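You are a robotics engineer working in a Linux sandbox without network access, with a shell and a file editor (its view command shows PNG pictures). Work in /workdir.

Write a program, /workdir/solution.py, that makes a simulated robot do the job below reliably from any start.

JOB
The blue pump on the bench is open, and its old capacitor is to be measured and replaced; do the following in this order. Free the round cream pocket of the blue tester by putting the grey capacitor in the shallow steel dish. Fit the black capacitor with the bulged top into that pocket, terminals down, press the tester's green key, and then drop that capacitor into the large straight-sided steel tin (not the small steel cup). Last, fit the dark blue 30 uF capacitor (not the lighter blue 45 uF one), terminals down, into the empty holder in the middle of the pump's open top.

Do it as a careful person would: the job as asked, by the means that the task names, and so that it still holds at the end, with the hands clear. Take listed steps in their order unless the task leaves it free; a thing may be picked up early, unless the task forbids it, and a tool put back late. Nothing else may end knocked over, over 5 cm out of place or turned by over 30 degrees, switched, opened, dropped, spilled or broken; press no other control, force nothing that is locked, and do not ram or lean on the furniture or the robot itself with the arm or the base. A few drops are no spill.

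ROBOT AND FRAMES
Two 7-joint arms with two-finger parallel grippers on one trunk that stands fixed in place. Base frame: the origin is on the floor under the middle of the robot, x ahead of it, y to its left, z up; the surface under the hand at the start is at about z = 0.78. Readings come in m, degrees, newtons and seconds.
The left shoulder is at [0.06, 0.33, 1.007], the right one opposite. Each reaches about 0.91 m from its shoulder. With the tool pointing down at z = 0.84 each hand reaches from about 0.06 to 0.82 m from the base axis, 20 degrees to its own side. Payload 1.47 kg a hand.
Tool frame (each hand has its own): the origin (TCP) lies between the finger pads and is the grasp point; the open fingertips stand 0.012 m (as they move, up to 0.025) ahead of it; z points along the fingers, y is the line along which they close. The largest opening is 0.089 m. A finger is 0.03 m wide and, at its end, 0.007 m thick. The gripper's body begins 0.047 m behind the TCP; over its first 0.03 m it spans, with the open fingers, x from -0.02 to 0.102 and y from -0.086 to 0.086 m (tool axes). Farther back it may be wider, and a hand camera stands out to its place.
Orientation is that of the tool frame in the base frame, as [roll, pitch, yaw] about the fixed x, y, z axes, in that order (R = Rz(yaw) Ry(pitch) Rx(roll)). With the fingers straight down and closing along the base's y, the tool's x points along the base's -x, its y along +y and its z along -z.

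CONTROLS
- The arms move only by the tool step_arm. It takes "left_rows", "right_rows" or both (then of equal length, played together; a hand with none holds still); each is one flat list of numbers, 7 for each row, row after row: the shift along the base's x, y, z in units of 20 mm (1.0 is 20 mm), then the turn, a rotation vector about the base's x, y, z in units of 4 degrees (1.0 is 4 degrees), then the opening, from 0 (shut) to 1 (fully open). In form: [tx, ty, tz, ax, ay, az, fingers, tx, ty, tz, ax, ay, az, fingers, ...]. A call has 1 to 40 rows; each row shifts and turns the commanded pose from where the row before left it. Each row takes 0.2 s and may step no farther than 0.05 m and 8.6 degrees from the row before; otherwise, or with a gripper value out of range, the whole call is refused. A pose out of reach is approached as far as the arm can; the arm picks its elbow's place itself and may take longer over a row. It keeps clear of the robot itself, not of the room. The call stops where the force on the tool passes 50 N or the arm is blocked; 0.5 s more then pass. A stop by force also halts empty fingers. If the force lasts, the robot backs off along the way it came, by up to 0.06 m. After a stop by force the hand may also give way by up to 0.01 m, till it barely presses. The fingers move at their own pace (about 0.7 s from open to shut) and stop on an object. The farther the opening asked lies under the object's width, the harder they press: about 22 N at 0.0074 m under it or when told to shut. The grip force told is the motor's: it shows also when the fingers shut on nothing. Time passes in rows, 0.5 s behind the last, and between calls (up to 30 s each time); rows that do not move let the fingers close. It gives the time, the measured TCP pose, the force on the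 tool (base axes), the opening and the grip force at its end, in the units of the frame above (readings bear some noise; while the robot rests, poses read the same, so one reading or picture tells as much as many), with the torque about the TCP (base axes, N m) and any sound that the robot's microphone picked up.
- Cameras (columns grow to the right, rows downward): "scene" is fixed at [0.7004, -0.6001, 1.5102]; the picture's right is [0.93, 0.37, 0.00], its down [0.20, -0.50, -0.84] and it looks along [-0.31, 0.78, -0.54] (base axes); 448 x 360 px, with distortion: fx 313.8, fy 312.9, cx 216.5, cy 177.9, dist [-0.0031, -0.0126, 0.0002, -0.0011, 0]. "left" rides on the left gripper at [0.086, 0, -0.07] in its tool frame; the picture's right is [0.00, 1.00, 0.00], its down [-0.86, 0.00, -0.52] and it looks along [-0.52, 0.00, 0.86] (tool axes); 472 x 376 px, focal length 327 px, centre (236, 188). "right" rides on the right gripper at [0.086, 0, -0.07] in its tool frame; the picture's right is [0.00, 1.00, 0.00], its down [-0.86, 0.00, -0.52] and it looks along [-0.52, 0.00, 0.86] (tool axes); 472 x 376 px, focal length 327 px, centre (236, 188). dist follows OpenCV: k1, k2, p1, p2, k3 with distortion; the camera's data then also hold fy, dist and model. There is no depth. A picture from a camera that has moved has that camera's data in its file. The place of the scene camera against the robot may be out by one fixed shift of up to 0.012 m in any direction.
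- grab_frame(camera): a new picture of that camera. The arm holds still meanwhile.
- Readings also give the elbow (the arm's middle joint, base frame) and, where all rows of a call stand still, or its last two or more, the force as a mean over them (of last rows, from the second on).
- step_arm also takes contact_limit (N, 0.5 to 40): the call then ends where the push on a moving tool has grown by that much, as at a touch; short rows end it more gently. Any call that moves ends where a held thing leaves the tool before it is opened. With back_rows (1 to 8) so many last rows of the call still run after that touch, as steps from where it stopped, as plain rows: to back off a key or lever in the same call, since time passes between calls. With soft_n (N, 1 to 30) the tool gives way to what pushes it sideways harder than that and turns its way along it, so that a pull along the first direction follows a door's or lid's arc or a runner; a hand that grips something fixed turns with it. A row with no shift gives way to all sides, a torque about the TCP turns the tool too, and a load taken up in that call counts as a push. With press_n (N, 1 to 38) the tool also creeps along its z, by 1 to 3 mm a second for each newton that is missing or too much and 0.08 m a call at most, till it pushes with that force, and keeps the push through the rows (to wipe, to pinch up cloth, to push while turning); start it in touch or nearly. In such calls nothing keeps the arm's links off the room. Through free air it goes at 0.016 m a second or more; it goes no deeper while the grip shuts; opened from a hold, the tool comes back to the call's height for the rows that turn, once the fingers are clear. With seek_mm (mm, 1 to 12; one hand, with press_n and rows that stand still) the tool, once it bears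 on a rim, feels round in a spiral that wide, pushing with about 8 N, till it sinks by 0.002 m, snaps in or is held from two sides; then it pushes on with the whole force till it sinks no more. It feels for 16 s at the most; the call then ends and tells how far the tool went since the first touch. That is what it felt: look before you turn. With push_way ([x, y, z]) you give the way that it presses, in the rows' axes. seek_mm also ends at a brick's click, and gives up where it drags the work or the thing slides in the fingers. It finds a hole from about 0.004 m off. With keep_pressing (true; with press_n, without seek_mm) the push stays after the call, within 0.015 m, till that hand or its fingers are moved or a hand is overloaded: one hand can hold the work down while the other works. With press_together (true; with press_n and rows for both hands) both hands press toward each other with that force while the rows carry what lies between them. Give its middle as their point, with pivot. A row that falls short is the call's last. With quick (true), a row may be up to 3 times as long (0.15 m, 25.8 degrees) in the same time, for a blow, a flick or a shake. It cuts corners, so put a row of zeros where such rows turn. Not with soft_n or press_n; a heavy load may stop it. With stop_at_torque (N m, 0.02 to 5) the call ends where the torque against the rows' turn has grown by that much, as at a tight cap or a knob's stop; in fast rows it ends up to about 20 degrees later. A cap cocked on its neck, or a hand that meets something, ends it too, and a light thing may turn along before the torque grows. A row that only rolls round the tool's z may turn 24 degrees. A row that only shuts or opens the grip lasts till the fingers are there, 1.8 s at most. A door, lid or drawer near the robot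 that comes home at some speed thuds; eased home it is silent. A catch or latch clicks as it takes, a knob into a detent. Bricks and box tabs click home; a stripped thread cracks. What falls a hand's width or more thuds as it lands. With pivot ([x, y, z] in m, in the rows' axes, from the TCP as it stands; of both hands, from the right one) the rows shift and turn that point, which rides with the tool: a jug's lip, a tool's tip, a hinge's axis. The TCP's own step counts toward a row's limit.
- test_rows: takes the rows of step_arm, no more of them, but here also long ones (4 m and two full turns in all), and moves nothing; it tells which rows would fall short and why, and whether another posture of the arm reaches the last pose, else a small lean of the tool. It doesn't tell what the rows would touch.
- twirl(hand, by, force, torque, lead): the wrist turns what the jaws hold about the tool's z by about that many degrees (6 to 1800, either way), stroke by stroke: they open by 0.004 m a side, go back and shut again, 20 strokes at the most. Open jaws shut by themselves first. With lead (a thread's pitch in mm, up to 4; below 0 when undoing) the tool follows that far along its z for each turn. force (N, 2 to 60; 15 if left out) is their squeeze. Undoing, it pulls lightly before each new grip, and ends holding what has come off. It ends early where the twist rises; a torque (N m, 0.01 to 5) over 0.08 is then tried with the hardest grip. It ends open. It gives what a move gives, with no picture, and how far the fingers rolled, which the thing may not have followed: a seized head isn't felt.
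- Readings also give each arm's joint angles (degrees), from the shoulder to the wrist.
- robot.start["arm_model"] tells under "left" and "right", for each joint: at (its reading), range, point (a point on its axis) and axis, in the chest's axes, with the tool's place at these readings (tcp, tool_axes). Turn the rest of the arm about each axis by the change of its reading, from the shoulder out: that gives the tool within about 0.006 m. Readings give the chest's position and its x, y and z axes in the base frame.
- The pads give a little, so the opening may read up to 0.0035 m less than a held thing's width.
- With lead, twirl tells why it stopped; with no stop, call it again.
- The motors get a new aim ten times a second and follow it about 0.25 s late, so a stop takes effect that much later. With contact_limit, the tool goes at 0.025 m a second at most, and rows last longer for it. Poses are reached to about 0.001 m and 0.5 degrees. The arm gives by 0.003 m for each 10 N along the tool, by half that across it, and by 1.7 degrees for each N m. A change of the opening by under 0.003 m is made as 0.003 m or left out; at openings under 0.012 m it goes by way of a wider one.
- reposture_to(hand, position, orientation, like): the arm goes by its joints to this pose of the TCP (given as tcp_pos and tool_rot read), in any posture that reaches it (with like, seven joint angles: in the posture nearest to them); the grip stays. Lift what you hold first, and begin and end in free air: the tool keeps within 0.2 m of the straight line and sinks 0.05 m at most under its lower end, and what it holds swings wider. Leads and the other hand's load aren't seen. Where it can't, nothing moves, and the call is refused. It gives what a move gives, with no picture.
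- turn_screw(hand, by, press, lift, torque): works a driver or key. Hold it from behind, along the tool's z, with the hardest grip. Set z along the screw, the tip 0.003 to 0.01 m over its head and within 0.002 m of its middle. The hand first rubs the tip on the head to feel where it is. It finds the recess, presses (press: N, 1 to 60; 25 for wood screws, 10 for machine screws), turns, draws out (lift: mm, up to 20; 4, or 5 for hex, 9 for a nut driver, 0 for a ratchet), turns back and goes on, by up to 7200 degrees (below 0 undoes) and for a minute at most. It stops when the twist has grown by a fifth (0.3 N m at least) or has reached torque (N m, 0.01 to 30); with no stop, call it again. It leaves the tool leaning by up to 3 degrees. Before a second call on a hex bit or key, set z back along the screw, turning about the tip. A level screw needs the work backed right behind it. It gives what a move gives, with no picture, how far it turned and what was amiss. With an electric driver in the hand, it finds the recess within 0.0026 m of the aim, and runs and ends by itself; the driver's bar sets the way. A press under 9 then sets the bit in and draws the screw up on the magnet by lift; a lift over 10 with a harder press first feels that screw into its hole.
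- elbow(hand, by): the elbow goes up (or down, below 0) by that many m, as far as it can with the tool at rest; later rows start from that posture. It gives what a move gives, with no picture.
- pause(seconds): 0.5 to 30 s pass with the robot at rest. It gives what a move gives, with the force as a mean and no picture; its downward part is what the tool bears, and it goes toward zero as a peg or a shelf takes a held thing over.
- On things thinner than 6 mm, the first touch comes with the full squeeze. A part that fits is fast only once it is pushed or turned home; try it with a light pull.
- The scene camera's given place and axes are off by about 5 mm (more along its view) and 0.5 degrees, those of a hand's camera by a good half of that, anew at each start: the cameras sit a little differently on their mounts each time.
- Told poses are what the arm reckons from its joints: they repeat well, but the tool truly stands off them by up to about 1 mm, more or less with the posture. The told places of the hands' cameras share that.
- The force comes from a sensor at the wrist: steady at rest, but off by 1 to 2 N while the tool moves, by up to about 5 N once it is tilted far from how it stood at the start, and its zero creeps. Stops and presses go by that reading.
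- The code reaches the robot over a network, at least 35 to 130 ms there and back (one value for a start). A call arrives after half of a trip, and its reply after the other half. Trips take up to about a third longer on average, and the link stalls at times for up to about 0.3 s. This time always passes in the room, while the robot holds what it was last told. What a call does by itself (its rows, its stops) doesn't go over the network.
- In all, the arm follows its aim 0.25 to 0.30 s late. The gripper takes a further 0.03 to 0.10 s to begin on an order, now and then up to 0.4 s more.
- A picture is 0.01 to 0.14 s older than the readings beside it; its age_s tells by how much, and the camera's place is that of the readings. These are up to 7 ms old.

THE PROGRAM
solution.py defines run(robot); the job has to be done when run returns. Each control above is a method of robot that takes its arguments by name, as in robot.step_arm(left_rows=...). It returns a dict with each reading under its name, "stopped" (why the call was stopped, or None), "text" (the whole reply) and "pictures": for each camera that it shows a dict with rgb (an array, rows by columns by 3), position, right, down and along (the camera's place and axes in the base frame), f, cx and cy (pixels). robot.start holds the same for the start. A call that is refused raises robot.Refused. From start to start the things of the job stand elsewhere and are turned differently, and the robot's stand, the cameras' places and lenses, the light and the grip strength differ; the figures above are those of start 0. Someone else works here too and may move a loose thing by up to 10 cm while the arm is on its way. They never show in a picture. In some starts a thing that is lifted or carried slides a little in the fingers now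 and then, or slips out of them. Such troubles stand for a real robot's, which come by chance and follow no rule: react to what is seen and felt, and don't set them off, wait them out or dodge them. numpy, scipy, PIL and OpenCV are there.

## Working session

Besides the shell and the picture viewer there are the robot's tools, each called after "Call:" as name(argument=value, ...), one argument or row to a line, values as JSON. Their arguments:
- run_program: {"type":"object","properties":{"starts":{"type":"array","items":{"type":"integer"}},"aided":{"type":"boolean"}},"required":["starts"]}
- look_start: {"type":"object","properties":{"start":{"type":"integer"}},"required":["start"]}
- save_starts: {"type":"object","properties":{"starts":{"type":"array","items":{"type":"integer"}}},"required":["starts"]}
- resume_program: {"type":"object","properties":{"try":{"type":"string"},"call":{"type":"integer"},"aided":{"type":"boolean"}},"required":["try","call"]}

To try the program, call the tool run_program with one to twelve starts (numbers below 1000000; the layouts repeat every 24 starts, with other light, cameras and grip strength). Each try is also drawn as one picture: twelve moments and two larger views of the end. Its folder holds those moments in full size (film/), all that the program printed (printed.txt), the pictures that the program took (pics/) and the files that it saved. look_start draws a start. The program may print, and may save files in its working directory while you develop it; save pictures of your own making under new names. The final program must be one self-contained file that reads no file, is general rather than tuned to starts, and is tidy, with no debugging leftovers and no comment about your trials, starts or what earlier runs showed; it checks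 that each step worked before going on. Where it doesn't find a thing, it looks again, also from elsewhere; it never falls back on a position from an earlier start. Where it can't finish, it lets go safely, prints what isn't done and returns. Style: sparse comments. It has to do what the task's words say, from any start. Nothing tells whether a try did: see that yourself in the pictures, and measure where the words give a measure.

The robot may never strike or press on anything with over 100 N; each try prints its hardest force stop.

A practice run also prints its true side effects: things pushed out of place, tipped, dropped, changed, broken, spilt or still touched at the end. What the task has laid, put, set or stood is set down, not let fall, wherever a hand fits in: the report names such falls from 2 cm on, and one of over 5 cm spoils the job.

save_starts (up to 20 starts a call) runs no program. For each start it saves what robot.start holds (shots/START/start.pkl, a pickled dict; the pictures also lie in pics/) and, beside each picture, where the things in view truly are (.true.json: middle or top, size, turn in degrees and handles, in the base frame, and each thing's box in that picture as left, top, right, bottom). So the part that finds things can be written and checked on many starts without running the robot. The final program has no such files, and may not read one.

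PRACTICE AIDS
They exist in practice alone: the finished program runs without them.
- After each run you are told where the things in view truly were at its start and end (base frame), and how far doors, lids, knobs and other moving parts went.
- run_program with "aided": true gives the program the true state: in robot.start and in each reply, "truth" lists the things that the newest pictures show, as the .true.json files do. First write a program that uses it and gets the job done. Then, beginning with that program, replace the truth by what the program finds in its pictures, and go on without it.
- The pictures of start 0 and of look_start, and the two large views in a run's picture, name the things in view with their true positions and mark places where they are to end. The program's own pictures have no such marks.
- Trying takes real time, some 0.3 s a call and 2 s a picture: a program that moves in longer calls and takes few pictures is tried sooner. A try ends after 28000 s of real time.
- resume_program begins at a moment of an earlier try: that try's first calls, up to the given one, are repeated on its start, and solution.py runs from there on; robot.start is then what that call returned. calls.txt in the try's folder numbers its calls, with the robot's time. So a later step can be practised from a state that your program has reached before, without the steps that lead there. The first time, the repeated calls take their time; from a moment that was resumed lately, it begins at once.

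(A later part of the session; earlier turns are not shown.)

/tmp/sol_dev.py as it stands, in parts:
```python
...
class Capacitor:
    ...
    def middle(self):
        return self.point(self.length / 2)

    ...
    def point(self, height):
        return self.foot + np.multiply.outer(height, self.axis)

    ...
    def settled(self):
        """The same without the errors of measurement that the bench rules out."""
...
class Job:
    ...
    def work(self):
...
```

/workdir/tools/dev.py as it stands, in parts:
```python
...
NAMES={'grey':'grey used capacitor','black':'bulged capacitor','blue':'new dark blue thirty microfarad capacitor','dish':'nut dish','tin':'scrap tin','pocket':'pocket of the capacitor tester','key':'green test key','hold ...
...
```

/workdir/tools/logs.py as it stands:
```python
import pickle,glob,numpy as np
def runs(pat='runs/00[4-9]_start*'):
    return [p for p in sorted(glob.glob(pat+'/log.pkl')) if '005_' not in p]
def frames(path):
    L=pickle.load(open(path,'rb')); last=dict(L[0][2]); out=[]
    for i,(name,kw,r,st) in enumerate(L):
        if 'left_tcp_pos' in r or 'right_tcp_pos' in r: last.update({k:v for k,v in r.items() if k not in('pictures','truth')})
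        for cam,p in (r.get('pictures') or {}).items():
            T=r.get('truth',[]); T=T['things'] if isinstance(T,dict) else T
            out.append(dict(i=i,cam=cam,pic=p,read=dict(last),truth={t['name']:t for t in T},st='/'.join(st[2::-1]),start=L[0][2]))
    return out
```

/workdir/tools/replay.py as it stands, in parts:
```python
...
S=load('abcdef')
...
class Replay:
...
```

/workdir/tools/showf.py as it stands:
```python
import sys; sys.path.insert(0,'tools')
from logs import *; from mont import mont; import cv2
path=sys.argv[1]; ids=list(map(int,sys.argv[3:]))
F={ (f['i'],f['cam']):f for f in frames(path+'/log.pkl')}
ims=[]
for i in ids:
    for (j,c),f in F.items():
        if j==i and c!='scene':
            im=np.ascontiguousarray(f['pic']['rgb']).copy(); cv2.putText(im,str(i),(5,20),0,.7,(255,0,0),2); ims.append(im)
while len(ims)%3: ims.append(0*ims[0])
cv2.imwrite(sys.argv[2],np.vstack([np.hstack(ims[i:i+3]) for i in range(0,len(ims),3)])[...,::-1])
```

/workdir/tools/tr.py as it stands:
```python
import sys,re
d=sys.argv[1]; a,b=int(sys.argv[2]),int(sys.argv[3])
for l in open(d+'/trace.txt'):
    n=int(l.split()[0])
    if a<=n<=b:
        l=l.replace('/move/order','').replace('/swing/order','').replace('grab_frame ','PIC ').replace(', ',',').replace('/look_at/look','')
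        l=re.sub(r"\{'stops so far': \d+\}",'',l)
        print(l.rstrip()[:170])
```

```bash
cd /workdir && cat tools/dev.py && cat > tools/t_fit.py <<'EOF'
import sys; sys.path.insert(0,'tools')
from replay import *
import io,contextlib
cur={}
def truth(name):
    R=cur['R']
    T=R.log[R.i][2].get('truth',[]); T=T['things'] if isinstance(T,dict) else T
    t=[x for x in T if x['name']==NAMES[name]]
    return (np.round(t[0]['centre'],3),t[0].get('tilt')) if t else None
_fit=S.fit_capacitor
def fit(views,cap,*a,**k):
    r=_fit(views,cap,*a,**k); who=sys._getframe(1).f_code.co_name
    if who in('look_closer','follow','pick') and (who!='follow' or sys._getframe(2).f_code.co_name=='confirm'):
        print(cur['R'].i,who,cap.name,'from',cap.middle.round(3),cap.axis.round(2),'to',r[0].middle.round(3),r[0].axis.round(2),'s%.2f c%.2f'%r[1:],'true',truth(cap.name))
    return r
S.fit_capacitor=fit
_sc=S.search_capacitor
def sc(views,name,*a,**k):
    r=_sc(views,name,*a,**k)
    print(cur['R'].i,'search',name,len(views),'true',truth(name))
    for c,s,col in r[:4]: print('    ',c.middle.round(3),c.axis.round(2),'s%.2f c%.2f m%.2f'%(s,col,s+.7*col))
    return r
S.search_capacitor=sc
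R=Replay(sys.argv[1],int(sys.argv[2])); cur['R']=R; J=S.Job(R)
try: J.work()
except End: pass
EOF
(python tools/t_fit.py runs/019_start8 70 > /tmp/o8.txt 2>&1 &) ; python tools/t_fit.py runs/019_start9 70 > /tmp/o9.txt 2>&1; sleep 20; cat /tmp/o8.txt; echo; cat /tmp/o9.txt
```

```text
import sys,pickle,json,glob,numpy as np
np.set_printoptions(precision=4,suppress=True,linewidth=160)
def load(parts='abcdef'):
    src=''.join(open(f).read() for f in sorted(glob.glob('/workdir/src/[%s]_*.py'%parts)))
    import types
    open('/tmp/sol_dev.py','w').write(src) if len(parts)>5 else 0
    m=types.ModuleType('sol'); sys.modules['sol']=m
    exec(compile(src,'/tmp/sol_dev.py','exec'),m.__dict__); return m
NAMES={'grey':'grey used capacitor','black':'bulged capacitor','blue':'new dark blue thirty microfarad capacitor','dish':'nut dish','tin':'scrap tin','pocket':'pocket of the capacitor tester','key':'green test key','holder':'blue pump capacitor holder'}
def start(s): return pickle.load(open(f'/workdir/shots/{s}/start.pkl','rb'))
def truth(s):
    T={}
    for c in ['scene','right','left']:
        for t in json.load(open(f'/workdir/shots/{s}/pics/000_{c}.true.json'))['things']: T[t['name']]=t
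    P={k:np.array((T[n].get('centre') or T[n]['top'])[:2]) for k,n in NAMES.items() if n in T}
    v=(P['pocket']-P['key']); v/=np.linalg.norm(v); a=np.round(np.arctan2(v[1],v[0])/(np.pi/4))*np.pi/4; v=np.array([np.cos(a),np.sin(a)]); u=np.array([v[1],-v[0]])
    P['holder']=P['pocket']-0.1*u+0.325*v
    return P
5 search black 2 true (array([0.5  , 0.246, 0.825]), 0)
     [0.499 0.246 0.826] [-0.01 -0.    1.  ] s0.64 c0.65 m1.10
     [0.672 0.207 0.825] [ 0.   -0.01  1.  ] s0.36 c0.23 m0.52
5 search blue 2 true (array([0.418, 0.359, 0.822]), 0)
     [0.417 0.359 0.825] [-0.   -0.01  1.  ] s0.63 c0.83 m1.21
     [0.671 0.123 0.823] [-0.   -0.03  1.  ] s0.29 c0.00 m0.29
7 search black 1 true (array([0.5  , 0.246, 0.825]), 0)
     [0.588 0.34  0.825] [ 0.   -0.01  1.  ] s0.16 c0.72 m0.66
     [0.535 0.243 0.825] [0.01 0.   1.  ] s0.22 c0.31 m0.43
7 follow grey from [0.7   0.216 0.843] [0. 0. 1.] to [0.7   0.215 0.845] [ 0.   -0.01  1.  ] s0.70 c0.92 true (array([0.7  , 0.215, 0.843]), 0)
9 follow grey from [0.7   0.214 0.845] [0. 0. 1.] to [0.701 0.215 0.844] [-0.02  0.01  1.  ] s0.62 c0.75 true (array([0.7  , 0.215, 0.843]), 0)
12 pick grey from [0.7   0.215 0.844] [0. 0. 1.] to [0.7   0.215 0.844] [-0.01 -0.    1.  ] s0.62 c0.73 true (array([0.7  , 0.215, 0.843]), 0)
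the grey capacitor slipped out of the fingers
23 search blue 1 true (array([0.418, 0.359, 0.822]), 0)
     [0.437 0.316 0.822] [-0.01 -0.01  1.  ] s0.21 c0.20 m0.35
     [0.53  0.36  0.822] [-0. -0.  1.] s0.11 c0.00 m0.11
23 search grey 1 true (array([0.697, 0.217, 0.843]), 0)
     [0.7   0.217 0.843] [-0.01 -0.    1.  ] s0.62 c0.59 m1.03
     [0.687 0.012 0.86 ] [-0.12 -0.95  0.29] s0.75 c0.35 m0.99
     [0.698 0.009 0.833] [-0.13 -0.95  0.3 ] s0.74 c0.35 m0.98
     [0.691 0.012 0.851] [-0.02 -1.    0.03] s0.74 c0.33 m0.97
25 search grey 1 true (array([0.697, 0.217, 0.843]), 0)
     [0.698 0.216 0.843] [-0.01 -0.    1.  ] s0.64 c0.83 m1.22
     [0.698 0.218 0.873] [0. 0. 1.] s0.41 c0.84 m1.00
     [0.699 0.217 0.824] [ 0. -0.  1.] s0.37 c0.88 m0.98
     [0.683 0.221 0.841] [ 0.57 -0.17  0.8 ] s0.41 c0.74 m0.93
27 search grey 2 true (array([0.697, 0.217, 0.843]), 0)
     [0.698 0.215 0.843] [-0.    0.01  1.  ] s0.59 c0.86 m1.20
     [0.69  0.203 0.819] [0.38 0.47 0.8 ] s0.38 c0.79 m0.94
     [0.698 0.217 0.824] [-0.  0.  1.] s0.32 c0.88 m0.93
     [0.697 0.206 0.812] [0.27 0.88 0.4 ] s0.38 c0.78 m0.92
27 look_closer grey from [0.698 0.215 0.843] [-0.    0.01  1.  ] to [0.698 0.214 0.843] [-0.    0.03  1.  ] s0.59 c0.86 true (array([0.697, 0.217, 0.843]), 0)
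29 search black 1 true (array([0.5  , 0.246, 0.825]), 0)
     [0.586 0.343 0.825] [0.   0.01 1.  ] s0.18 c0.67 m0.65
     [0.535 0.242 0.825] [ 0.01 -0.    1.  ] s0.26 c0.25 m0.44
29 follow grey from [0.698 0.215 0.843] [0. 0. 1.] to [0.698 0.216 0.843] [-0.  0.  1.] s0.58 c0.89 true (array([0.697, 0.217, 0.843]), 0)
31 follow grey from [0.698 0.216 0.843] [0. 0. 1.] to [0.698 0.216 0.844] [-0.01 -0.    1.  ] s0.64 c0.79 true (array([0.697, 0.217, 0.843]), 0)
34 pick grey from [0.698 0.216 0.844] [0. 0. 1.] to [0.698 0.217 0.844] [-0.01 -0.    1.  ] s0.61 c0.77 true (array([0.697, 0.217, 0.843]), 0)
the grey capacitor slipped out of the fingers
no view from here: a move was cut short: stopped (left hand): the held thing left the tool; the commanded pose is now the measured one
43 search grey 1 true (array([0.699, 0.213, 0.843]), 0)
     [0.726 0.216 0.842] [0.58 0.04 0.81] s0.52 c0.79 m1.07
     [0.737 0.216 0.82 ] [ 1.    0.02 -0.01] s0.50 c0.79 m1.06
     [0.709 0.22  0.863] [-0.9  -0.17  0.4 ] s0.58 c0.66 m1.04
     [0.71  0.214 0.864] [-0.92  0.04  0.4 ] s0.63 c0.58 m1.04
45 search grey 1 true (array([0.699, 0.213, 0.843]), 0)
     [0.701 0.215 0.843] [0.01 0.01 1.  ] s0.60 c0.88 m1.21
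     [0.699 0.214 0.824] [0. 0. 1.] s0.41 c0.89 m1.03
     [0.699 0.217 0.872] [ 0.   -0.01  1.  ] s0.40 c0.87 m1.01
     [0.684 0.201 0.831] [0.6  0.53 0.6 ] s0.47 c0.70 m0.95
47 search grey 2 true (array([0.699, 0.213, 0.843]), 0)
     [0.7   0.214 0.843] [0.01 0.03 1.  ] s0.46 c0.87 m1.07
     [0.698 0.218 0.872] [-0.02  0.01  1.  ] s0.31 c0.85 m0.91
     [0.71  0.206 0.844] [-0.6   0.35  0.72] s0.32 c0.80 m0.88
     [0.714 0.203 0.842] [-0.46  0.4   0.79] s0.32 c0.79 m0.88
47 look_closer grey from [0.7   0.214 0.843] [0.01 0.03 1.  ] to [0.703 0.213 0.844] [-0.05  0.07  1.  ] s0.47 c0.89 true (array([0.699, 0.213, 0.843]), 0)
49 search black 1 true (array([0.5  , 0.246, 0.825]), 0)
     [0.589 0.341 0.825] [-0.  0.  1.] s0.17 c0.63 m0.61
     [0.536 0.245 0.825] [ 0.01 -0.    1.  ] s0.24 c0.27 m0.43
49 follow grey from [0.701 0.215 0.843] [0. 0. 1.] to [0.701 0.215 0.844] [0.   0.01 1.  ] s0.61 c0.89 true (array([0.699, 0.213, 0.843]), 0)
51 follow grey from [0.701 0.215 0.844] [0. 0. 1.] to [0.701 0.215 0.844] [-0.02  0.02  1.  ] s0.37 c0.76 true (array([0.699, 0.213, 0.843]), 0)
51 search grey 1 true (array([0.699, 0.213, 0.843]), 0)
     [0.695 0.217 0.823] [-0.02 -0.01  1.  ] s0.31 c0.80 m0.87
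     [0.698 0.136 0.823] [ 0.   -0.02  1.  ] s0.22 c0.00 m0.22
the grey capacitor is not where it was
53 search blue 1 true (array([0.418, 0.359, 0.822]), 0)
     [0.536 0.358 0.822] [0.01 0.   1.  ] s0.20 c0.00 m0.20
     [0.508 0.402 0.823] [ 0. -0.  1.] s0.06 c0.00 m0.06
53 search grey 1 true (array([0.699, 0.213, 0.843]), 0)
     [0.701 0.216 0.843] [-0. -0.  1.] s0.65 c0.94 m1.31
     [0.699 0.215 0.871] [-0.  0.  1.] s0.63 c0.92 m1.28
     [0.701 0.217 0.823] [ 0. -0.  1.] s0.48 c0.95 m1.15
     [0.691 0.202 0.825] [0.33 0.5  0.8 ] s0.48 c0.76 m1.01
55 search grey 1 true (array([0.699, 0.213, 0.843]), 0)
     [0.7   0.215 0.842] [0.   0.01 1.  ] s0.51 c0.85 m1.10
     [0.696 0.216 0.874] [ 0. -0.  1.] s0.37 c0.86 m0.97
     [0.701 0.217 0.823] [0.   0.01 1.  ] s0.35 c0.88 m0.97
     [0.7   0.225 0.815] [-0.03 -0.98 -0.2 ] s0.37 c0.80 m0.93
57 search grey 2 true (array([0.699, 0.213, 0.843]), 0)
     [0.7   0.214 0.843] [0.   0.03 1.  ] s0.42 c0.88 m1.04
     [0.708 0.21  0.846] [-0.5   0.3   0.81] s0.40 c0.83 m0.98
     [0.713 0.204 0.821] [-0.48  0.44  0.76] s0.38 c0.80 m0.94
     [0.702 0.213 0.824] [0.01 0.02 1.  ] s0.30 c0.88 m0.92
59 search grey 1 true (array([0.699, 0.213, 0.843]), 0)
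     [0.725 0.005 0.866] [-0.02 -0.96  0.28] s0.51 c0.21 m0.65
     [0.689 0.006 0.821] [ 0.   -1.    0.06] s0.48 c0.20 m0.62
     [0.71  0.039 0.811] [-0.97 -0.03  0.22] s0.54 c0.11 m0.62
     [0.711 0.043 0.821] [ 1. -0.  0.] s0.43 c0.26 m0.61
61 search grey 1 true (array([0.699, 0.213, 0.843]), 0)
     [0.746 0.217 0.801] [ 1.    0.07 -0.02] s0.55 c0.87 m1.16
     [0.737 0.216 0.82 ] [ 1.    0.03 -0.01] s0.55 c0.81 m1.12
     [0.735 0.217 0.824] [0.63 0.04 0.78] s0.52 c0.83 m1.10
     [0.726 0.216 0.841] [0.57 0.03 0.82] s0.52 c0.82 m1.10
63 search grey 1 true (array([0.699, 0.213, 0.843]), 0)
     [0.701 0.215 0.843] [0.01 0.01 1.  ] s0.59 c0.90 m1.22
     [0.698 0.215 0.824] [0. 0. 1.] s0.40 c0.89 m1.02
     [0.7   0.216 0.871] [ 0.   -0.01  1.  ] s0.41 c0.88 m1.02
     [0.684 0.211 0.841] [0.57 0.13 0.81] s0.44 c0.78 m0.99
65 search grey 2 true (array([0.699, 0.213, 0.843]), 0)
     [0.699 0.213 0.844] [0. 0. 1.] s0.62 c0.88 m1.24
     [0.688 0.202 0.82 ] [0.47 0.51 0.72] s0.42 c0.78 m0.96
     [0.697 0.211 0.823] [0.01 0.01 1.  ] s0.35 c0.87 m0.96
     [0.687 0.195 0.829] [0.52 0.78 0.35] s0.44 c0.73 m0.95
65 look_closer grey from [0.699 0.213 0.844] [0. 0. 1.] to [0.699 0.213 0.844] [0. 0. 1.] s0.59 c0.88 true (array([0.699, 0.213, 0.843]), 0)
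67 search black 1 true (array([0.5  , 0.246, 0.825]), 0)
     [0.586 0.342 0.825] [0. 0. 1.] s0.17 c0.66 m0.63
     [0.537 0.24  0.825] [-0.01 -0.    1.  ] s0.24 c0.29 m0.44
67 follow grey from [0.699 0.213 0.844] [0. 0. 1.] to [0.7   0.215 0.846] [-0. -0.  1.] s0.62 c0.88 true (array([0.699, 0.213, 0.843]), 0)
69 follow grey from [0.7   0.214 0.846] [0. 0. 1.] to [0.7   0.212 0.845] [-0.02  0.01  1.  ] s0.60 c0.74 true (array([0.699, 0.213, 0.843]), 0)

0 search black 2 true (array([ 0.514, -0.045,  0.825]), 0)
     [ 0.513 -0.047  0.825] [-0.02  0.    1.  ] s0.68 c0.78 m1.23
     [ 0.626 -0.039  0.826] [-0.  0.  1.] s0.41 c0.40 m0.69
0 search blue 2 true (array([0.486, 0.064, 0.822]), 0)
     [0.485 0.062 0.823] [-0.01  0.    1.  ] s0.71 c0.84 m1.30
     [ 0.667 -0.036  0.824] [-0.02  0.01  1.  ] s0.41 c0.00 m0.41
6 follow grey from [ 0.648 -0.037  0.843] [0. 0. 1.] to [ 0.65  -0.035  0.844] [0.01 0.   1.  ] s0.70 c0.93 true (array([ 0.65 , -0.035,  0.843]), 0)
8 follow grey from [ 0.65  -0.035  0.844] [0. 0. 1.] to [ 0.651 -0.035  0.845] [-0.02  0.01  1.  ] s0.67 c0.84 true (array([ 0.65 , -0.035,  0.843]), 0)
11 pick grey from [ 0.651 -0.035  0.845] [0. 0. 1.] to [ 0.65  -0.035  0.844] [-0.01  0.    1.  ] s0.67 c0.80 true (array([ 0.65 , -0.035,  0.843]), 0)
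the grey capacitor slipped out of the fingers
21 search grey 1 true (array([ 0.649, -0.035,  0.843]), 0)
     [ 0.664 -0.234  0.8  ] [ 1.   -0.    0.01] s0.65 c0.96 m1.32
     [ 0.662 -0.229  0.811] [0.94 0.13 0.32] s0.61 c0.96 m1.28
     [ 0.664 -0.225  0.819] [ 1.   -0.01 -0.03] s0.59 c0.98 m1.27
     [ 0.661 -0.224  0.822] [-1.   -0.01 -0.04] s0.61 c0.95 m1.27
23 search grey 1 true (array([ 0.649, -0.035,  0.843]), 0)
     [ 0.65  -0.035  0.843] [-0. -0.  1.] s0.75 c0.89 m1.37
     [ 0.65  -0.033  0.824] [-0. -0.  1.] s0.41 c0.93 m1.06
     [ 0.635 -0.03   0.861] [ 0.85 -0.23  0.47] s0.40 c0.85 m0.99
     [ 0.649 -0.031  0.874] [ 0.   -0.01  1.  ] s0.35 c0.88 m0.97
25 search grey 2 true (array([ 0.649, -0.035,  0.843]), 0)
     [ 0.65  -0.034  0.844] [-0.   -0.01  1.  ] s0.73 c0.92 m1.38
     [ 0.65  -0.036  0.824] [ 0.   -0.01  1.  ] s0.39 c0.92 m1.04
     [ 0.649 -0.03   0.872] [-0.02  0.04  1.  ] s0.37 c0.93 m1.02
     [ 0.654 -0.044  0.826] [-0.23  0.83  0.51] s0.39 c0.84 m0.98
25 look_closer grey from [ 0.65  -0.034  0.844] [-0.   -0.01  1.  ] to [ 0.65  -0.034  0.844] [-0.   -0.01  1.  ] s0.73 c0.91 true (array([ 0.649, -0.035,  0.843]), 0)
27 follow grey from [ 0.649 -0.035  0.844] [0. 0. 1.] to [ 0.65  -0.034  0.845] [-0.01  0.    1.  ] s0.69 c0.93 true (array([ 0.649, -0.035,  0.843]), 0)
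29 follow grey from [ 0.65  -0.034  0.845] [0. 0. 1.] to [ 0.652 -0.034  0.845] [-0.02 -0.02  1.  ] s0.40 c0.83 true (array([ 0.649, -0.035,  0.843]), 0)
29 search grey 1 true (array([ 0.649, -0.035,  0.843]), 0)
     [ 0.646 -0.032  0.823] [-0.03  0.01  1.  ] s0.35 c0.89 m0.97
     [ 0.646 -0.122  0.822] [0. 0. 1.] s0.18 c0.00 m0.18
the grey capacitor is not where it was
31 search grey 1 true (array([ 0.649, -0.035,  0.843]), 0)
     [ 0.664 -0.234  0.8  ] [ 1. -0. -0.] s0.64 c0.95 m1.30
     [ 0.662 -0.223  0.826] [0.98 0.07 0.18] s0.60 c0.97 m1.28
     [ 0.665 -0.226  0.819] [ 1.   -0.01 -0.01] s0.60 c0.97 m1.28
     [ 0.664 -0.234  0.799] [-1.    0.04  0.09] s0.64 c0.90 m1.28
33 search grey 1 true (array([ 0.649, -0.035,  0.843]), 0)
     [ 0.65  -0.035  0.843] [-0. -0.  1.] s0.74 c0.89 m1.36
     [ 0.65  -0.033  0.824] [-0. -0.  1.] s0.39 c0.90 m1.02
     [ 0.649 -0.031  0.874] [ 0.   -0.01  1.  ] s0.37 c0.89 m0.99
     [ 0.635 -0.03   0.86 ] [ 0.86 -0.23  0.46] s0.39 c0.81 m0.96
35 search grey 2 true (array([ 0.649, -0.035,  0.843]), 0)
     [ 0.649 -0.034  0.844] [-0.   -0.01  1.  ] s0.73 c0.92 m1.37
     [ 0.65  -0.036  0.824] [ 0.   -0.01  1.  ] s0.39 c0.92 m1.03
     [ 0.65  -0.045  0.815] [0.02 0.86 0.51] s0.40 c0.87 m1.01
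     [ 0.65  -0.029  0.871] [-0.01  0.04  1.  ] s0.38 c0.90 m1.01
35 look_closer grey from [ 0.649 -0.034  0.844] [-0.   -0.01  1.  ] to [ 0.649 -0.034  0.844] [-0.   -0.01  1.  ] s0.73 c0.92 true (array([ 0.649, -0.035,  0.843]), 0)
37 follow grey from [ 0.649 -0.035  0.844] [0. 0. 1.] to [ 0.65  -0.035  0.845] [-0.01  0.01  1.  ] s0.68 c0.91 true (array([ 0.649, -0.035,  0.843]), 0)
39 follow grey from [ 0.65  -0.034  0.845] [0. 0. 1.] to [ 0.652 -0.035  0.845] [-0.01  0.02  1.  ] s0.41 c0.81 true (array([ 0.649, -0.035,  0.843]), 0)
39 search grey 1 true (array([ 0.649, -0.035,  0.843]), 0)
     [ 0.646 -0.032  0.823] [-0.03  0.01  1.  ] s0.36 c0.89 m0.98
     [ 0.644 -0.12   0.822] [0. 0. 1.] s0.18 c0.00 m0.18
the grey capacitor is not where it was
41 search grey 1 true (array([ 0.649, -0.035,  0.843]), 0)
     [ 0.65  -0.034  0.844] [-0. -0.  1.] s0.59 c0.94 m1.25
     [ 0.65  -0.033  0.873] [0.   0.01 1.  ] s0.57 c0.94 m1.23
     [ 0.652 -0.032  0.823] [0. 0. 1.] s0.55 c0.97 m1.23
     [ 0.66  -0.234  0.799] [-1.   -0.01 -0.05] s0.64 c0.83 m1.22
43 search grey 1 true (array([ 0.649, -0.035,  0.843]), 0)
     [ 0.65  -0.035  0.843] [-0.01 -0.    1.  ] s0.74 c0.88 m1.36
     [ 0.65  -0.033  0.824] [-0.  0.  1.] s0.39 c0.91 m1.02
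     [ 0.65  -0.031  0.873] [-0. -0.  1.] s0.34 c0.89 m0.97
     [ 0.636 -0.043  0.864] [0.72 0.45 0.52] s0.45 c0.71 m0.95
45 search grey 2 true (array([ 0.649, -0.035,  0.843]), 0)
     [ 0.65  -0.035  0.844] [-0.01  0.    1.  ] s0.74 c0.92 m1.38
     [ 0.65  -0.044  0.812] [0.04 0.85 0.53] s0.41 c0.87 m1.02
     [ 0.645 -0.044  0.852] [0.28 0.53 0.8 ] s0.40 c0.86 m1.00
     [ 0.644 -0.043  0.827] [0.47 0.8  0.38] s0.42 c0.82 m1.00
45 look_closer grey from [ 0.65  -0.035  0.844] [-0.01  0.    1.  ] to [ 0.65  -0.035  0.844] [-0.01  0.    1.  ] s0.73 c0.92 true (array([ 0.649, -0.035,  0.843]), 0)
47 follow grey from [ 0.649 -0.035  0.844] [0. 0. 1.] to [ 0.65  -0.034  0.845] [-0.01  0.01  1.  ] s0.69 c0.91 true (array([ 0.649, -0.035,  0.843]), 0)
49 follow grey from [ 0.65  -0.034  0.845] [0. 0. 1.] to [ 0.651 -0.034  0.844] [-0.01 -0.02  1.  ] s0.41 c0.83 true (array([ 0.649, -0.035,  0.843]), 0)
49 search grey 1 true (array([ 0.649, -0.035,  0.843]), 0)
     [ 0.646 -0.032  0.823] [-0.03  0.01  1.  ] s0.35 c0.89 m0.97
     [ 0.643 -0.124  0.822] [-0. -0.  1.] s0.17 c0.00 m0.17
the grey capacitor is not where it was
51 search grey 1 true (array([ 0.649, -0.035,  0.843]), 0)
     [ 0.651 -0.034  0.844] [-0. -0.  1.] s0.61 c0.95 m1.27
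     [ 0.652 -0.032  0.823] [0. 0. 1.] s0.57 c0.96 m1.24
     [ 0.65  -0.033  0.872] [0. 0. 1.] s0.56 c0.95 m1.22
     [ 0.664 -0.234  0.801] [ 1. -0. -0.] s0.64 c0.74 m1.16
53 search grey 1 true (array([ 0.649, -0.035,  0.843]), 0)
     [ 0.65  -0.035  0.843] [-0.01 -0.    1.  ] s0.73 c0.90 m1.37
     [ 0.651 -0.033  0.824] [-0. -0.  1.] s0.38 c0.93 m1.03
     [ 0.65  -0.031  0.874] [ 0.   -0.01  1.  ] s0.36 c0.90 m0.99
     [ 0.637 -0.026  0.86 ] [ 0.75 -0.48  0.45] s0.39 c0.82 m0.96
55 search grey 2 true (array([ 0.649, -0.035,  0.843]), 0)
     [ 0.649 -0.035  0.844] [ 0.   -0.01  1.  ] s0.72 c0.92 m1.36
     [ 0.65  -0.036  0.824] [ 0.   -0.02  1.  ] s0.39 c0.94 m1.05
     [ 0.649 -0.03   0.873] [-0.02  0.03  1.  ] s0.37 c0.91 m1.01
     [ 0.655 -0.019  0.862] [-0.25 -0.81  0.53] s0.36 c0.85 m0.95
55 look_closer grey from [ 0.649 -0.035  0.844] [ 0.   -0.01  1.  ] to [ 0.649 -0.035  0.845] [ 0.   -0.01  1.  ] s0.72 c0.92 true (array([ 0.649, -0.035,  0.843]), 0)
57 follow grey from [ 0.649 -0.035  0.845] [0. 0. 1.] to [ 0.65  -0.035  0.845] [-0.01  0.01  1.  ] s0.69 c0.90 true (array([ 0.649, -0.035,  0.843]), 0)
59 follow grey from [ 0.65  -0.035  0.845] [0. 0. 1.] to [ 0.651 -0.036  0.845] [-0.03  0.02  1.  ] s0.68 c0.83 true (array([ 0.649, -0.035,  0.843]), 0)
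62 pick grey from [ 0.65  -0.035  0.845] [0. 0. 1.] to [ 0.649 -0.035  0.844] [-0.01 -0.    1.  ] s0.66 c0.81 true (array([ 0.649, -0.035,  0.843]), 0)
```

```bash
cd /workdir && python tools/tr.py runs/019_start9 1 62 && python tools/showf.py runs/019_start9 v/a1.png 8 29 39 49 59 21
```

```text
1 11.7 swing/_inj/order r [0.3485,-0.3515,1.3099] [170.8,-4.0,65.4] F [0.2,0.3,-0.1] o 0.0888 0.0
2 13.8 swing/_inj/order r [0.2266,-0.5289,1.3005] [-179.9,-19.9,-50.0] F [0.3,-0.1,0.3] o 0.0888 0.1
3 15.9 swing/_inj/order l [0.4291,0.0747,1.2235] [-170.8,6.2,-113.7] F [0.4,0.2,0.2] o 0.0888 0.1
4 17.9 swing/_inj/order l [0.5413,0.0185,1.1388] [-160.4,-10.1,-55.9] F [0.2,0.0,0.0] o 0.0888 0.1
5 20.0 swing/_inj/order l [0.6109,-0.037,1.0369] [-179.8,-30.9,0.0] F [0.0,-0.2,0.3] o 0.0888 0.1
6 PIC pick left #6
7 22.1 swing/_inj/order l [0.6502,-0.0353,0.9501] [-179.8,-30.9,-0.1] F [0.3,-0.2,0.1] o 0.0888 0.0
8 PIC transfer/pick/look left #8
9 24.0 move/_inj/order l [0.65,-0.0354,0.9297] [-179.8,-30.9,-0.1] F [0.2,0.0,0.4] o 0.066 0.1
10 27.0 move/_inj/order l [0.6501,-0.035,0.8698] [-179.8,-30.9,-0.1] F [-0.1,0.1,0.5] o 0.066 0.1
11 PIC transfer/pick/look left #11
12 28.4 move/_inj/order l [0.6501,-0.035,0.8702] [-179.8,-30.9,-0.1] F [-0.1,0.1,0.6] o 0.0401 27.5
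13 PIC transfer/pick/look left #13
14 30.6 move/_inj/order l [0.6504,-0.035,0.9506] [-179.9,-30.9,-0.1] F [-0.1,-0.1,-1.0] o 0.0401 26.5
15 32.8 lift_clear/move/_inj l [0.6509,-0.035,0.9495] [-179.9,-31.2,-0.1] F [0.1,0.1,0.2] o 0.0 21.9
16 33.6 lift_clear/move/_inj l [0.6507,-0.0351,0.9497] [-179.9,-31.2,-0.1] F [-0.1,0.1,0.4] o 0.0 21.6
17 34.8 move/_inj/order l [0.6506,-0.0348,0.9801] [-179.9,-31.2,-0.1] F [0.1,-0.1,0.1] o 0.0 21.3
18 37.3 move/_inj/order r [0.2267,-0.5292,1.2999] [-179.9,-19.9,-50.1] F [0.7,0.3,0.6] o 0.0888 0.0
19 39.7 swing/_inj/order l [0.6195,-0.0156,1.1158] [179.8,-30.8,-31.5] F [-0.1,-0.2,0.2] o 0.0 21.4
20 41.3 move/_inj/order l [0.6196,-0.0155,1.1154] [180.0,-30.9,-31.7] F [0.1,0.0,0.5] o 0.0888 0.2
21 PIC tour left #21
22 52.3 swing/_inj/order l [0.6186,-0.0152,0.9896] [-179.9,-31.0,-31.7] F [0.2,-0.1,0.6] o 0.0888 0.0
23 PIC look_closer left #23
24 55.6 swing/_inj/order l [0.5979,0.037,0.9938] [179.8,-20.2,-28.6] F [0.7,0.5,0.4] o 0.0888 0.0
25 PIC look_closer left #25
26 63.6 swing/_inj/order l [0.613,-0.0344,1.0371] [179.9,-31.1,0.1] F [0.0,0.1,0.5] o 0.0888 0.0
27 PIC pick left #27
28 65.0 swing/_inj/order l [0.6502,-0.0347,0.9515] [180.0,-31.0,0.0] F [0.5,-0.1,0.4] o 0.0888 0.0
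29 PIC transfer/pick/look left #29
30 67.6 swing/_inj/order l [0.6186,-0.0148,1.1165] [-179.9,-31.0,-31.9] F [0.1,-0.1,0.5] o 0.0888 0.1
31 PIC tour left #31
32 78.4 swing/_inj/order l [0.6188,-0.0145,0.9897] [-179.8,-31.0,-31.9] F [0.2,-0.1,0.8] o 0.0888 0.1
33 PIC look_closer left #33
34 81.4 swing/_inj/order l [0.6043,0.04,0.994] [179.9,-20.2,-28.0] F [0.0,0.0,0.6] o 0.0888 0.1
35 PIC look_closer left #35
36 89.0 swing/_inj/order l [0.6128,-0.0346,1.0377] [-180.0,-31.2,0.0] F [0.0,-0.2,0.2] o 0.0888 0.0
37 PIC pick left #37
38 90.6 swing/_inj/order l [0.6499,-0.034,0.9501] [-179.9,-31.1,-0.1] F [0.1,0.1,0.4] o 0.0888 0.0
39 PIC transfer/pick/look left #39
40 93.0 swing/_inj/order l [0.6181,-0.0152,1.1158] [-179.9,-31.0,-31.6] F [0.2,-0.1,0.5] o 0.0888 0.1
41 PIC tour left #41
42 104.5 swing/_inj/order l [0.6182,-0.0146,0.99] [-179.9,-31.1,-31.6] F [0.1,-0.3,0.4] o 0.0888 0.1
43 PIC look_closer left #43
44 107.6 swing/_inj/order l [0.6208,0.0464,0.9932] [180.0,-20.2,-26.9] F [0.4,0.0,0.3] o 0.0888 0.0
45 PIC look_closer left #45
46 115.1 swing/_inj/order l [0.6129,-0.0343,1.037] [-179.8,-30.9,0.0] F [0.0,-0.2,0.2] o 0.0888 0.1
47 PIC pick left #47
48 116.5 swing/_inj/order l [0.6501,-0.0346,0.9509] [-179.8,-30.8,-0.2] F [-0.4,0.0,0.1] o 0.0888 0.0
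49 PIC transfer/pick/look left #49
50 119.1 swing/_inj/order l [0.619,-0.0149,1.1156] [-180.0,-31.0,-31.6] F [0.3,-0.2,0.2] o 0.0888 0.0
51 PIC tour left #51
52 130.3 swing/_inj/order l [0.6192,-0.0147,0.9898] [-179.9,-31.0,-31.6] F [0.1,-0.2,0.3] o 0.0888 0.0
53 PIC look_closer left #53
54 133.4 swing/_inj/order l [0.5941,0.0335,0.9934] [-180.0,-20.3,-28.9] F [0.5,-0.3,0.2] o 0.0888 0.1
55 PIC look_closer left #55
56 141.7 swing/_inj/order l [0.6125,-0.0348,1.0378] [-179.9,-30.9,0.0] F [-0.2,0.0,0.1] o 0.0888 0.0
57 PIC pick left #57
58 143.3 swing/_inj/order l [0.6498,-0.0344,0.9505] [-179.8,-30.9,-0.2] F [0.2,-0.2,0.5] o 0.0888 0.1
59 PIC transfer/pick/look left #59
60 144.4 move/_inj/order l [0.6492,-0.0348,0.9297] [-179.8,-30.9,-0.2] F [-0.1,0.0,0.2] o 0.066 0.0
61 147.4 move/_inj/order l [0.6502,-0.0354,0.8706] [-179.9,-30.9,-0.2] F [-0.1,-0.1,0.3] o 0.066 0.2
62 PIC transfer/pick/look left #62
```

View /workdir/v/a1.png

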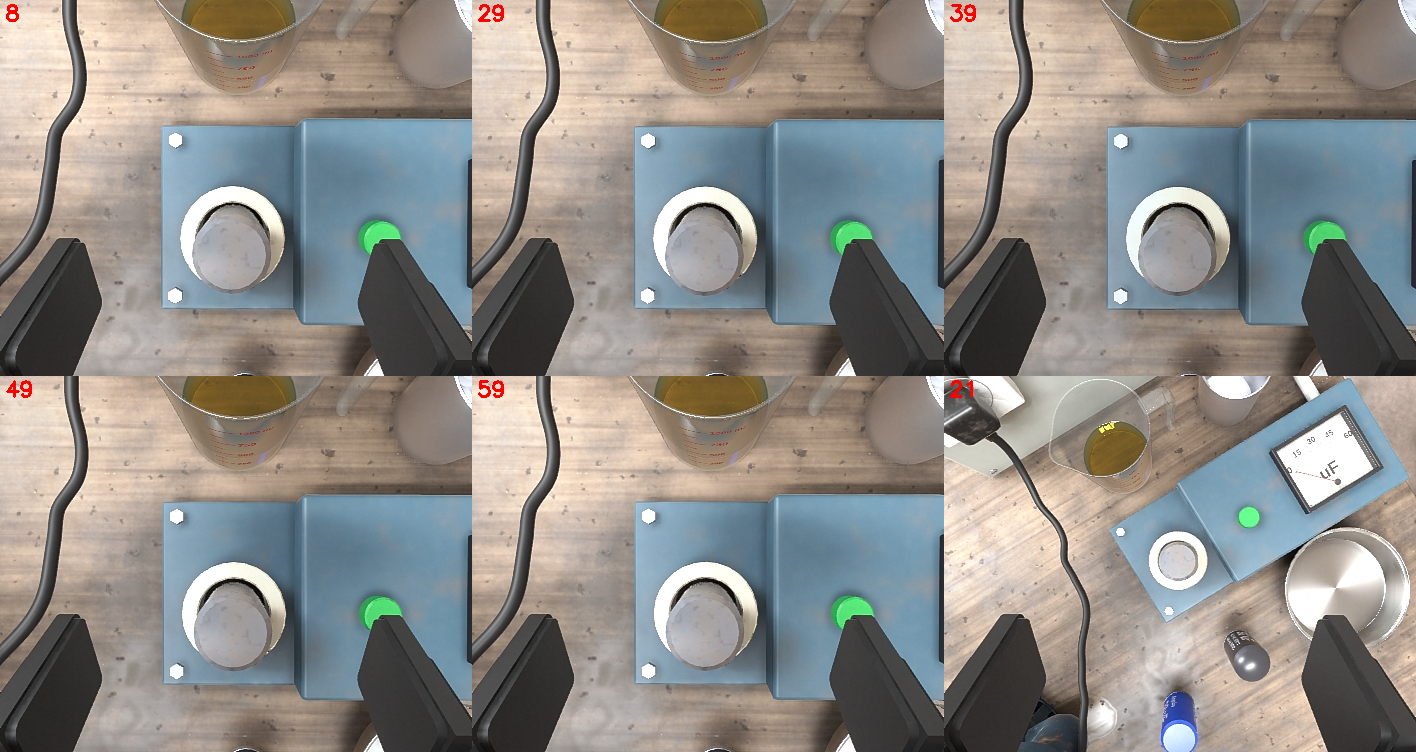

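```bash
cd /workdir && python tools/tr.py runs/019_start8 35 43; python tools/tr.py runs/019_start8 298 304; cat > tools/t_sched.py <<'EOF'
import sys; sys.path.insert(0,'tools')
from replay import *
import io,contextlib
cur={}; out=[]
def truth(name):
    R=cur['R']
    T=R.log[R.i][2].get('truth',[]); T=T['things'] if isinstance(T,dict) else T
    t=[x for x in T if x['name']==NAMES[name]]
    return np.array(t[0]['centre']) if t else None
_fit=S.fit_capacitor
def fit(views,cap,*a,**k):
    r=_fit(views,cap,*a,**k); who=sys._getframe(1).f_code.co_name
    if who in('follow','pick') and (who!='follow' or sys._getframe(2).f_code.co_name=='confirm'):
        t=truth(cap.name); s=''
        for re in ((9,5,3,2,2),(5,3,2,2),(3,2,2,2)):
            c,su,co=_fit(views,cap,reaches=re)
            s+=' | s%.2f c%.2f e%4.1f'%(su,co,-1 if t is None else 1000*np.linalg.norm(c.settled().point(.07)[:2]-t[:2]))
        out.append(f"{cur['R'].i:3d} {who:6s} {cap.name:5s} z{cap.foot[2]:.3f} az{cap.axis[2]:.2f}"+s)
    return r
S.fit_capacitor=fit
R=Replay(sys.argv[1],int(sys.argv[2])); cur['R']=R; J=S.Job(R)
with contextlib.redirect_stdout(io.StringIO()):
    try: J.work()
    except End: pass
print('\n'.join(out))
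EOF
(python tools/t_sched.py runs/019_start8 400 > /tmp/o8.txt 2>&1 &) ; python tools/t_sched.py runs/019_start9 400 > /tmp/o9.txt 2>&1; sleep 45; cat /tmp/o8.txt; echo; cat /tmp/o9.txt
```

```text
35 76.5 move/_inj/order l [0.6972,0.2165,0.8692] [-180.0,-31.0,-15.1] F [-0.5,-0.5,-0.2] o 0.04 27.2
36 PIC transfer/pick/look left #36
37 78.9 move/_inj/order l [0.6975,0.2166,0.9497] [-180.0,-31.0,-15.1] F [0.2,-0.4,-1.6] o 0.0397 27.0
38 80.6 move/_inj/order l [0.6972,0.2166,0.9794] [180.0,-31.1,-15.1] F [0.0,-0.3,-0.5] o 0.0122 2.5 stopped in row 3 (left hand): the held thing left the tool; the comman
39 83.2 move/_inj/order r [0.2269,-0.5292,1.3001] [-179.8,-20.1,-49.9] F [0.3,0.0,0.0] o 0.089 0.1
40 84.5 swing/_inj/order l [0.6973,0.2166,0.9789] [180.0,-31.0,-15.1] F [0.2,-0.2,-0.1] o 0.0 21.6 stopped (left hand): the held thing left the tool; the commanded pose i
41 87.7 swing/_inj/order l [0.4626,0.2255,1.1152] [-179.9,-30.8,-14.7] F [-0.2,-0.6,-0.1] o 0.0 21.4
42 89.3 move/_inj/order l [0.4626,0.2255,1.1151] [-179.9,-30.8,-14.7] F [-0.2,-0.5,0.1] o 0.089 0.1
43 PIC tour left #43
298 667.4 move/_inj/order l [0.4175,0.3591,0.8575] [-179.8,-10.0,0.0] F [-0.2,-0.4,-0.3] o 0.0397 27.6
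299 PIC transfer/pick/look left #299
300 670.2 move/_inj/order l [0.4174,0.3594,0.9458] [-179.8,-10.0,0.0] F [-0.3,0.0,-0.4] o 0.0 22.6 stopped in row 8 (left hand): the held thing left the tool; the command
301 672.8 move/_inj/order r [0.2274,-0.5294,1.2996] [179.9,-20.0,-49.8] F [0.0,-0.3,0.8] o 0.089 0.0
302 674.2 swing/_inj/order l [0.4174,0.3594,0.9457] [-179.8,-10.0,0.0] F [-0.3,0.2,-0.4] o 0.0 22.7 stopped (left hand): the held thing left the tool; the commanded pose 
303 676.4 swing/_inj/order l [0.3458,0.3833,1.0896] [-179.9,-0.1,10.7] F [-0.2,0.2,-0.5] o 0.0 22.8
304 678.1 move/_inj/order l [0.346,0.3832,1.0897] [-179.9,-0.1,10.7] F [-0.1,0.2,-0.5] o 0.089 0.1

  6 follow grey  z0.801 az1.00 | s0.70 c0.93 e 0.2 | s0.70 c0.93 e 0.2 | s0.70 c0.93 e 0.2
  8 follow grey  z0.802 az1.00 | s0.67 c0.84 e 0.7 | s0.67 c0.85 e 0.6 | s0.70 c0.83 e 0.4
 11 pick   grey  z0.802 az1.00 | s0.67 c0.80 e 0.3 | s0.67 c0.80 e 0.3 | s0.67 c0.79 e 0.2
 27 follow grey  z0.802 az1.00 | s0.69 c0.93 e 1.0 | s0.69 c0.93 e 1.0 | s0.69 c0.93 e 1.0
 29 follow grey  z0.803 az1.00 | s0.40 c0.83 e 2.3 | s0.69 c0.88 e 0.2 | s0.69 c0.88 e 0.2
 37 follow grey  z0.802 az1.00 | s0.68 c0.91 e 1.1 | s0.67 c0.91 e 1.1 | s0.67 c0.90 e 1.1
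 39 follow grey  z0.803 az1.00 | s0.41 c0.81 e 2.7 | s0.70 c0.86 e 0.4 | s0.69 c0.86 e 0.4
 47 follow grey  z0.801 az1.00 | s0.69 c0.91 e 1.3 | s0.69 c0.91 e 1.3 | s0.69 c0.91 e 1.3
 49 follow grey  z0.802 az1.00 | s0.41 c0.83 e 2.3 | s0.70 c0.85 e 0.1 | s0.70 c0.85 e 0.1
 57 follow grey  z0.802 az1.00 | s0.69 c0.90 e 0.8 | s0.69 c0.90 e 0.8 | s0.69 c0.90 e 0.8
 59 follow grey  z0.803 az1.00 | s0.68 c0.83 e 0.7 | s0.71 c0.85 e 0.4 | s0.71 c0.85 e 0.4
 62 pick   grey  z0.802 az1.00 | s0.66 c0.81 e 0.1 | s0.66 c0.81 e 0.1 | s0.67 c0.80 e 0.1
 76 follow grey  z0.793 az1.00 | s0.65 c0.82 e 0.8 | s0.65 c0.81 e 0.8 | s0.65 c0.82 e 0.8
 79 follow black z0.778 az1.00 | s0.75 c0.88 e 0.6 | s0.75 c0.89 e 0.5 | s0.75 c0.88 e 0.6
 81 follow black z0.778 az1.00 | s0.74 c0.80 e 0.3 | s0.74 c0.80 e 0.3 | s0.75 c0.80 e 0.3
 84 pick   black z0.779 az1.00 | s0.66 c0.62 e 0.2 | s0.66 c0.62 e 0.2 | s0.66 c0.61 e 0.2
 98 follow black z0.801 az1.00 | s0.84 c0.89 e 0.1 | s0.84 c0.89 e 0.1 | s0.84 c0.89 e 0.1
121 follow black z0.801 az1.00 | s0.83 c0.89 e 0.3 | s0.84 c0.89 e 0.3 | s0.83 c0.89 e 0.4
123 follow black z0.800 az1.00 | s0.80 c0.89 e 0.6 | s0.80 c0.89 e 0.6 | s0.79 c0.89 e 0.6
126 pick   black z0.801 az1.00 | s0.63 c0.86 e 0.5 | s0.63 c0.86 e 0.5 | s0.63 c0.86 e 0.5
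151 follow blue  z0.780 az1.00 | s0.80 c0.59 e 0.4 | s0.79 c0.59 e 0.4 | s0.80 c0.59 e 0.4
153 follow blue  z0.780 az1.00 | s0.83 c0.92 e 0.4 | s0.83 c0.93 e 0.4 | s0.83 c0.92 e 0.4
156 pick   blue  z0.781 az1.00 | s0.88 c0.45 e 0.8 | s0.88 c0.46 e 0.8 | s0.88 c0.45 e 0.8
171 follow blue  z1.049 az1.00 | s0.77 c0.98 e 0.5 | s0.77 c0.98 e 0.5 | s0.77 c0.98 e 0.5
```

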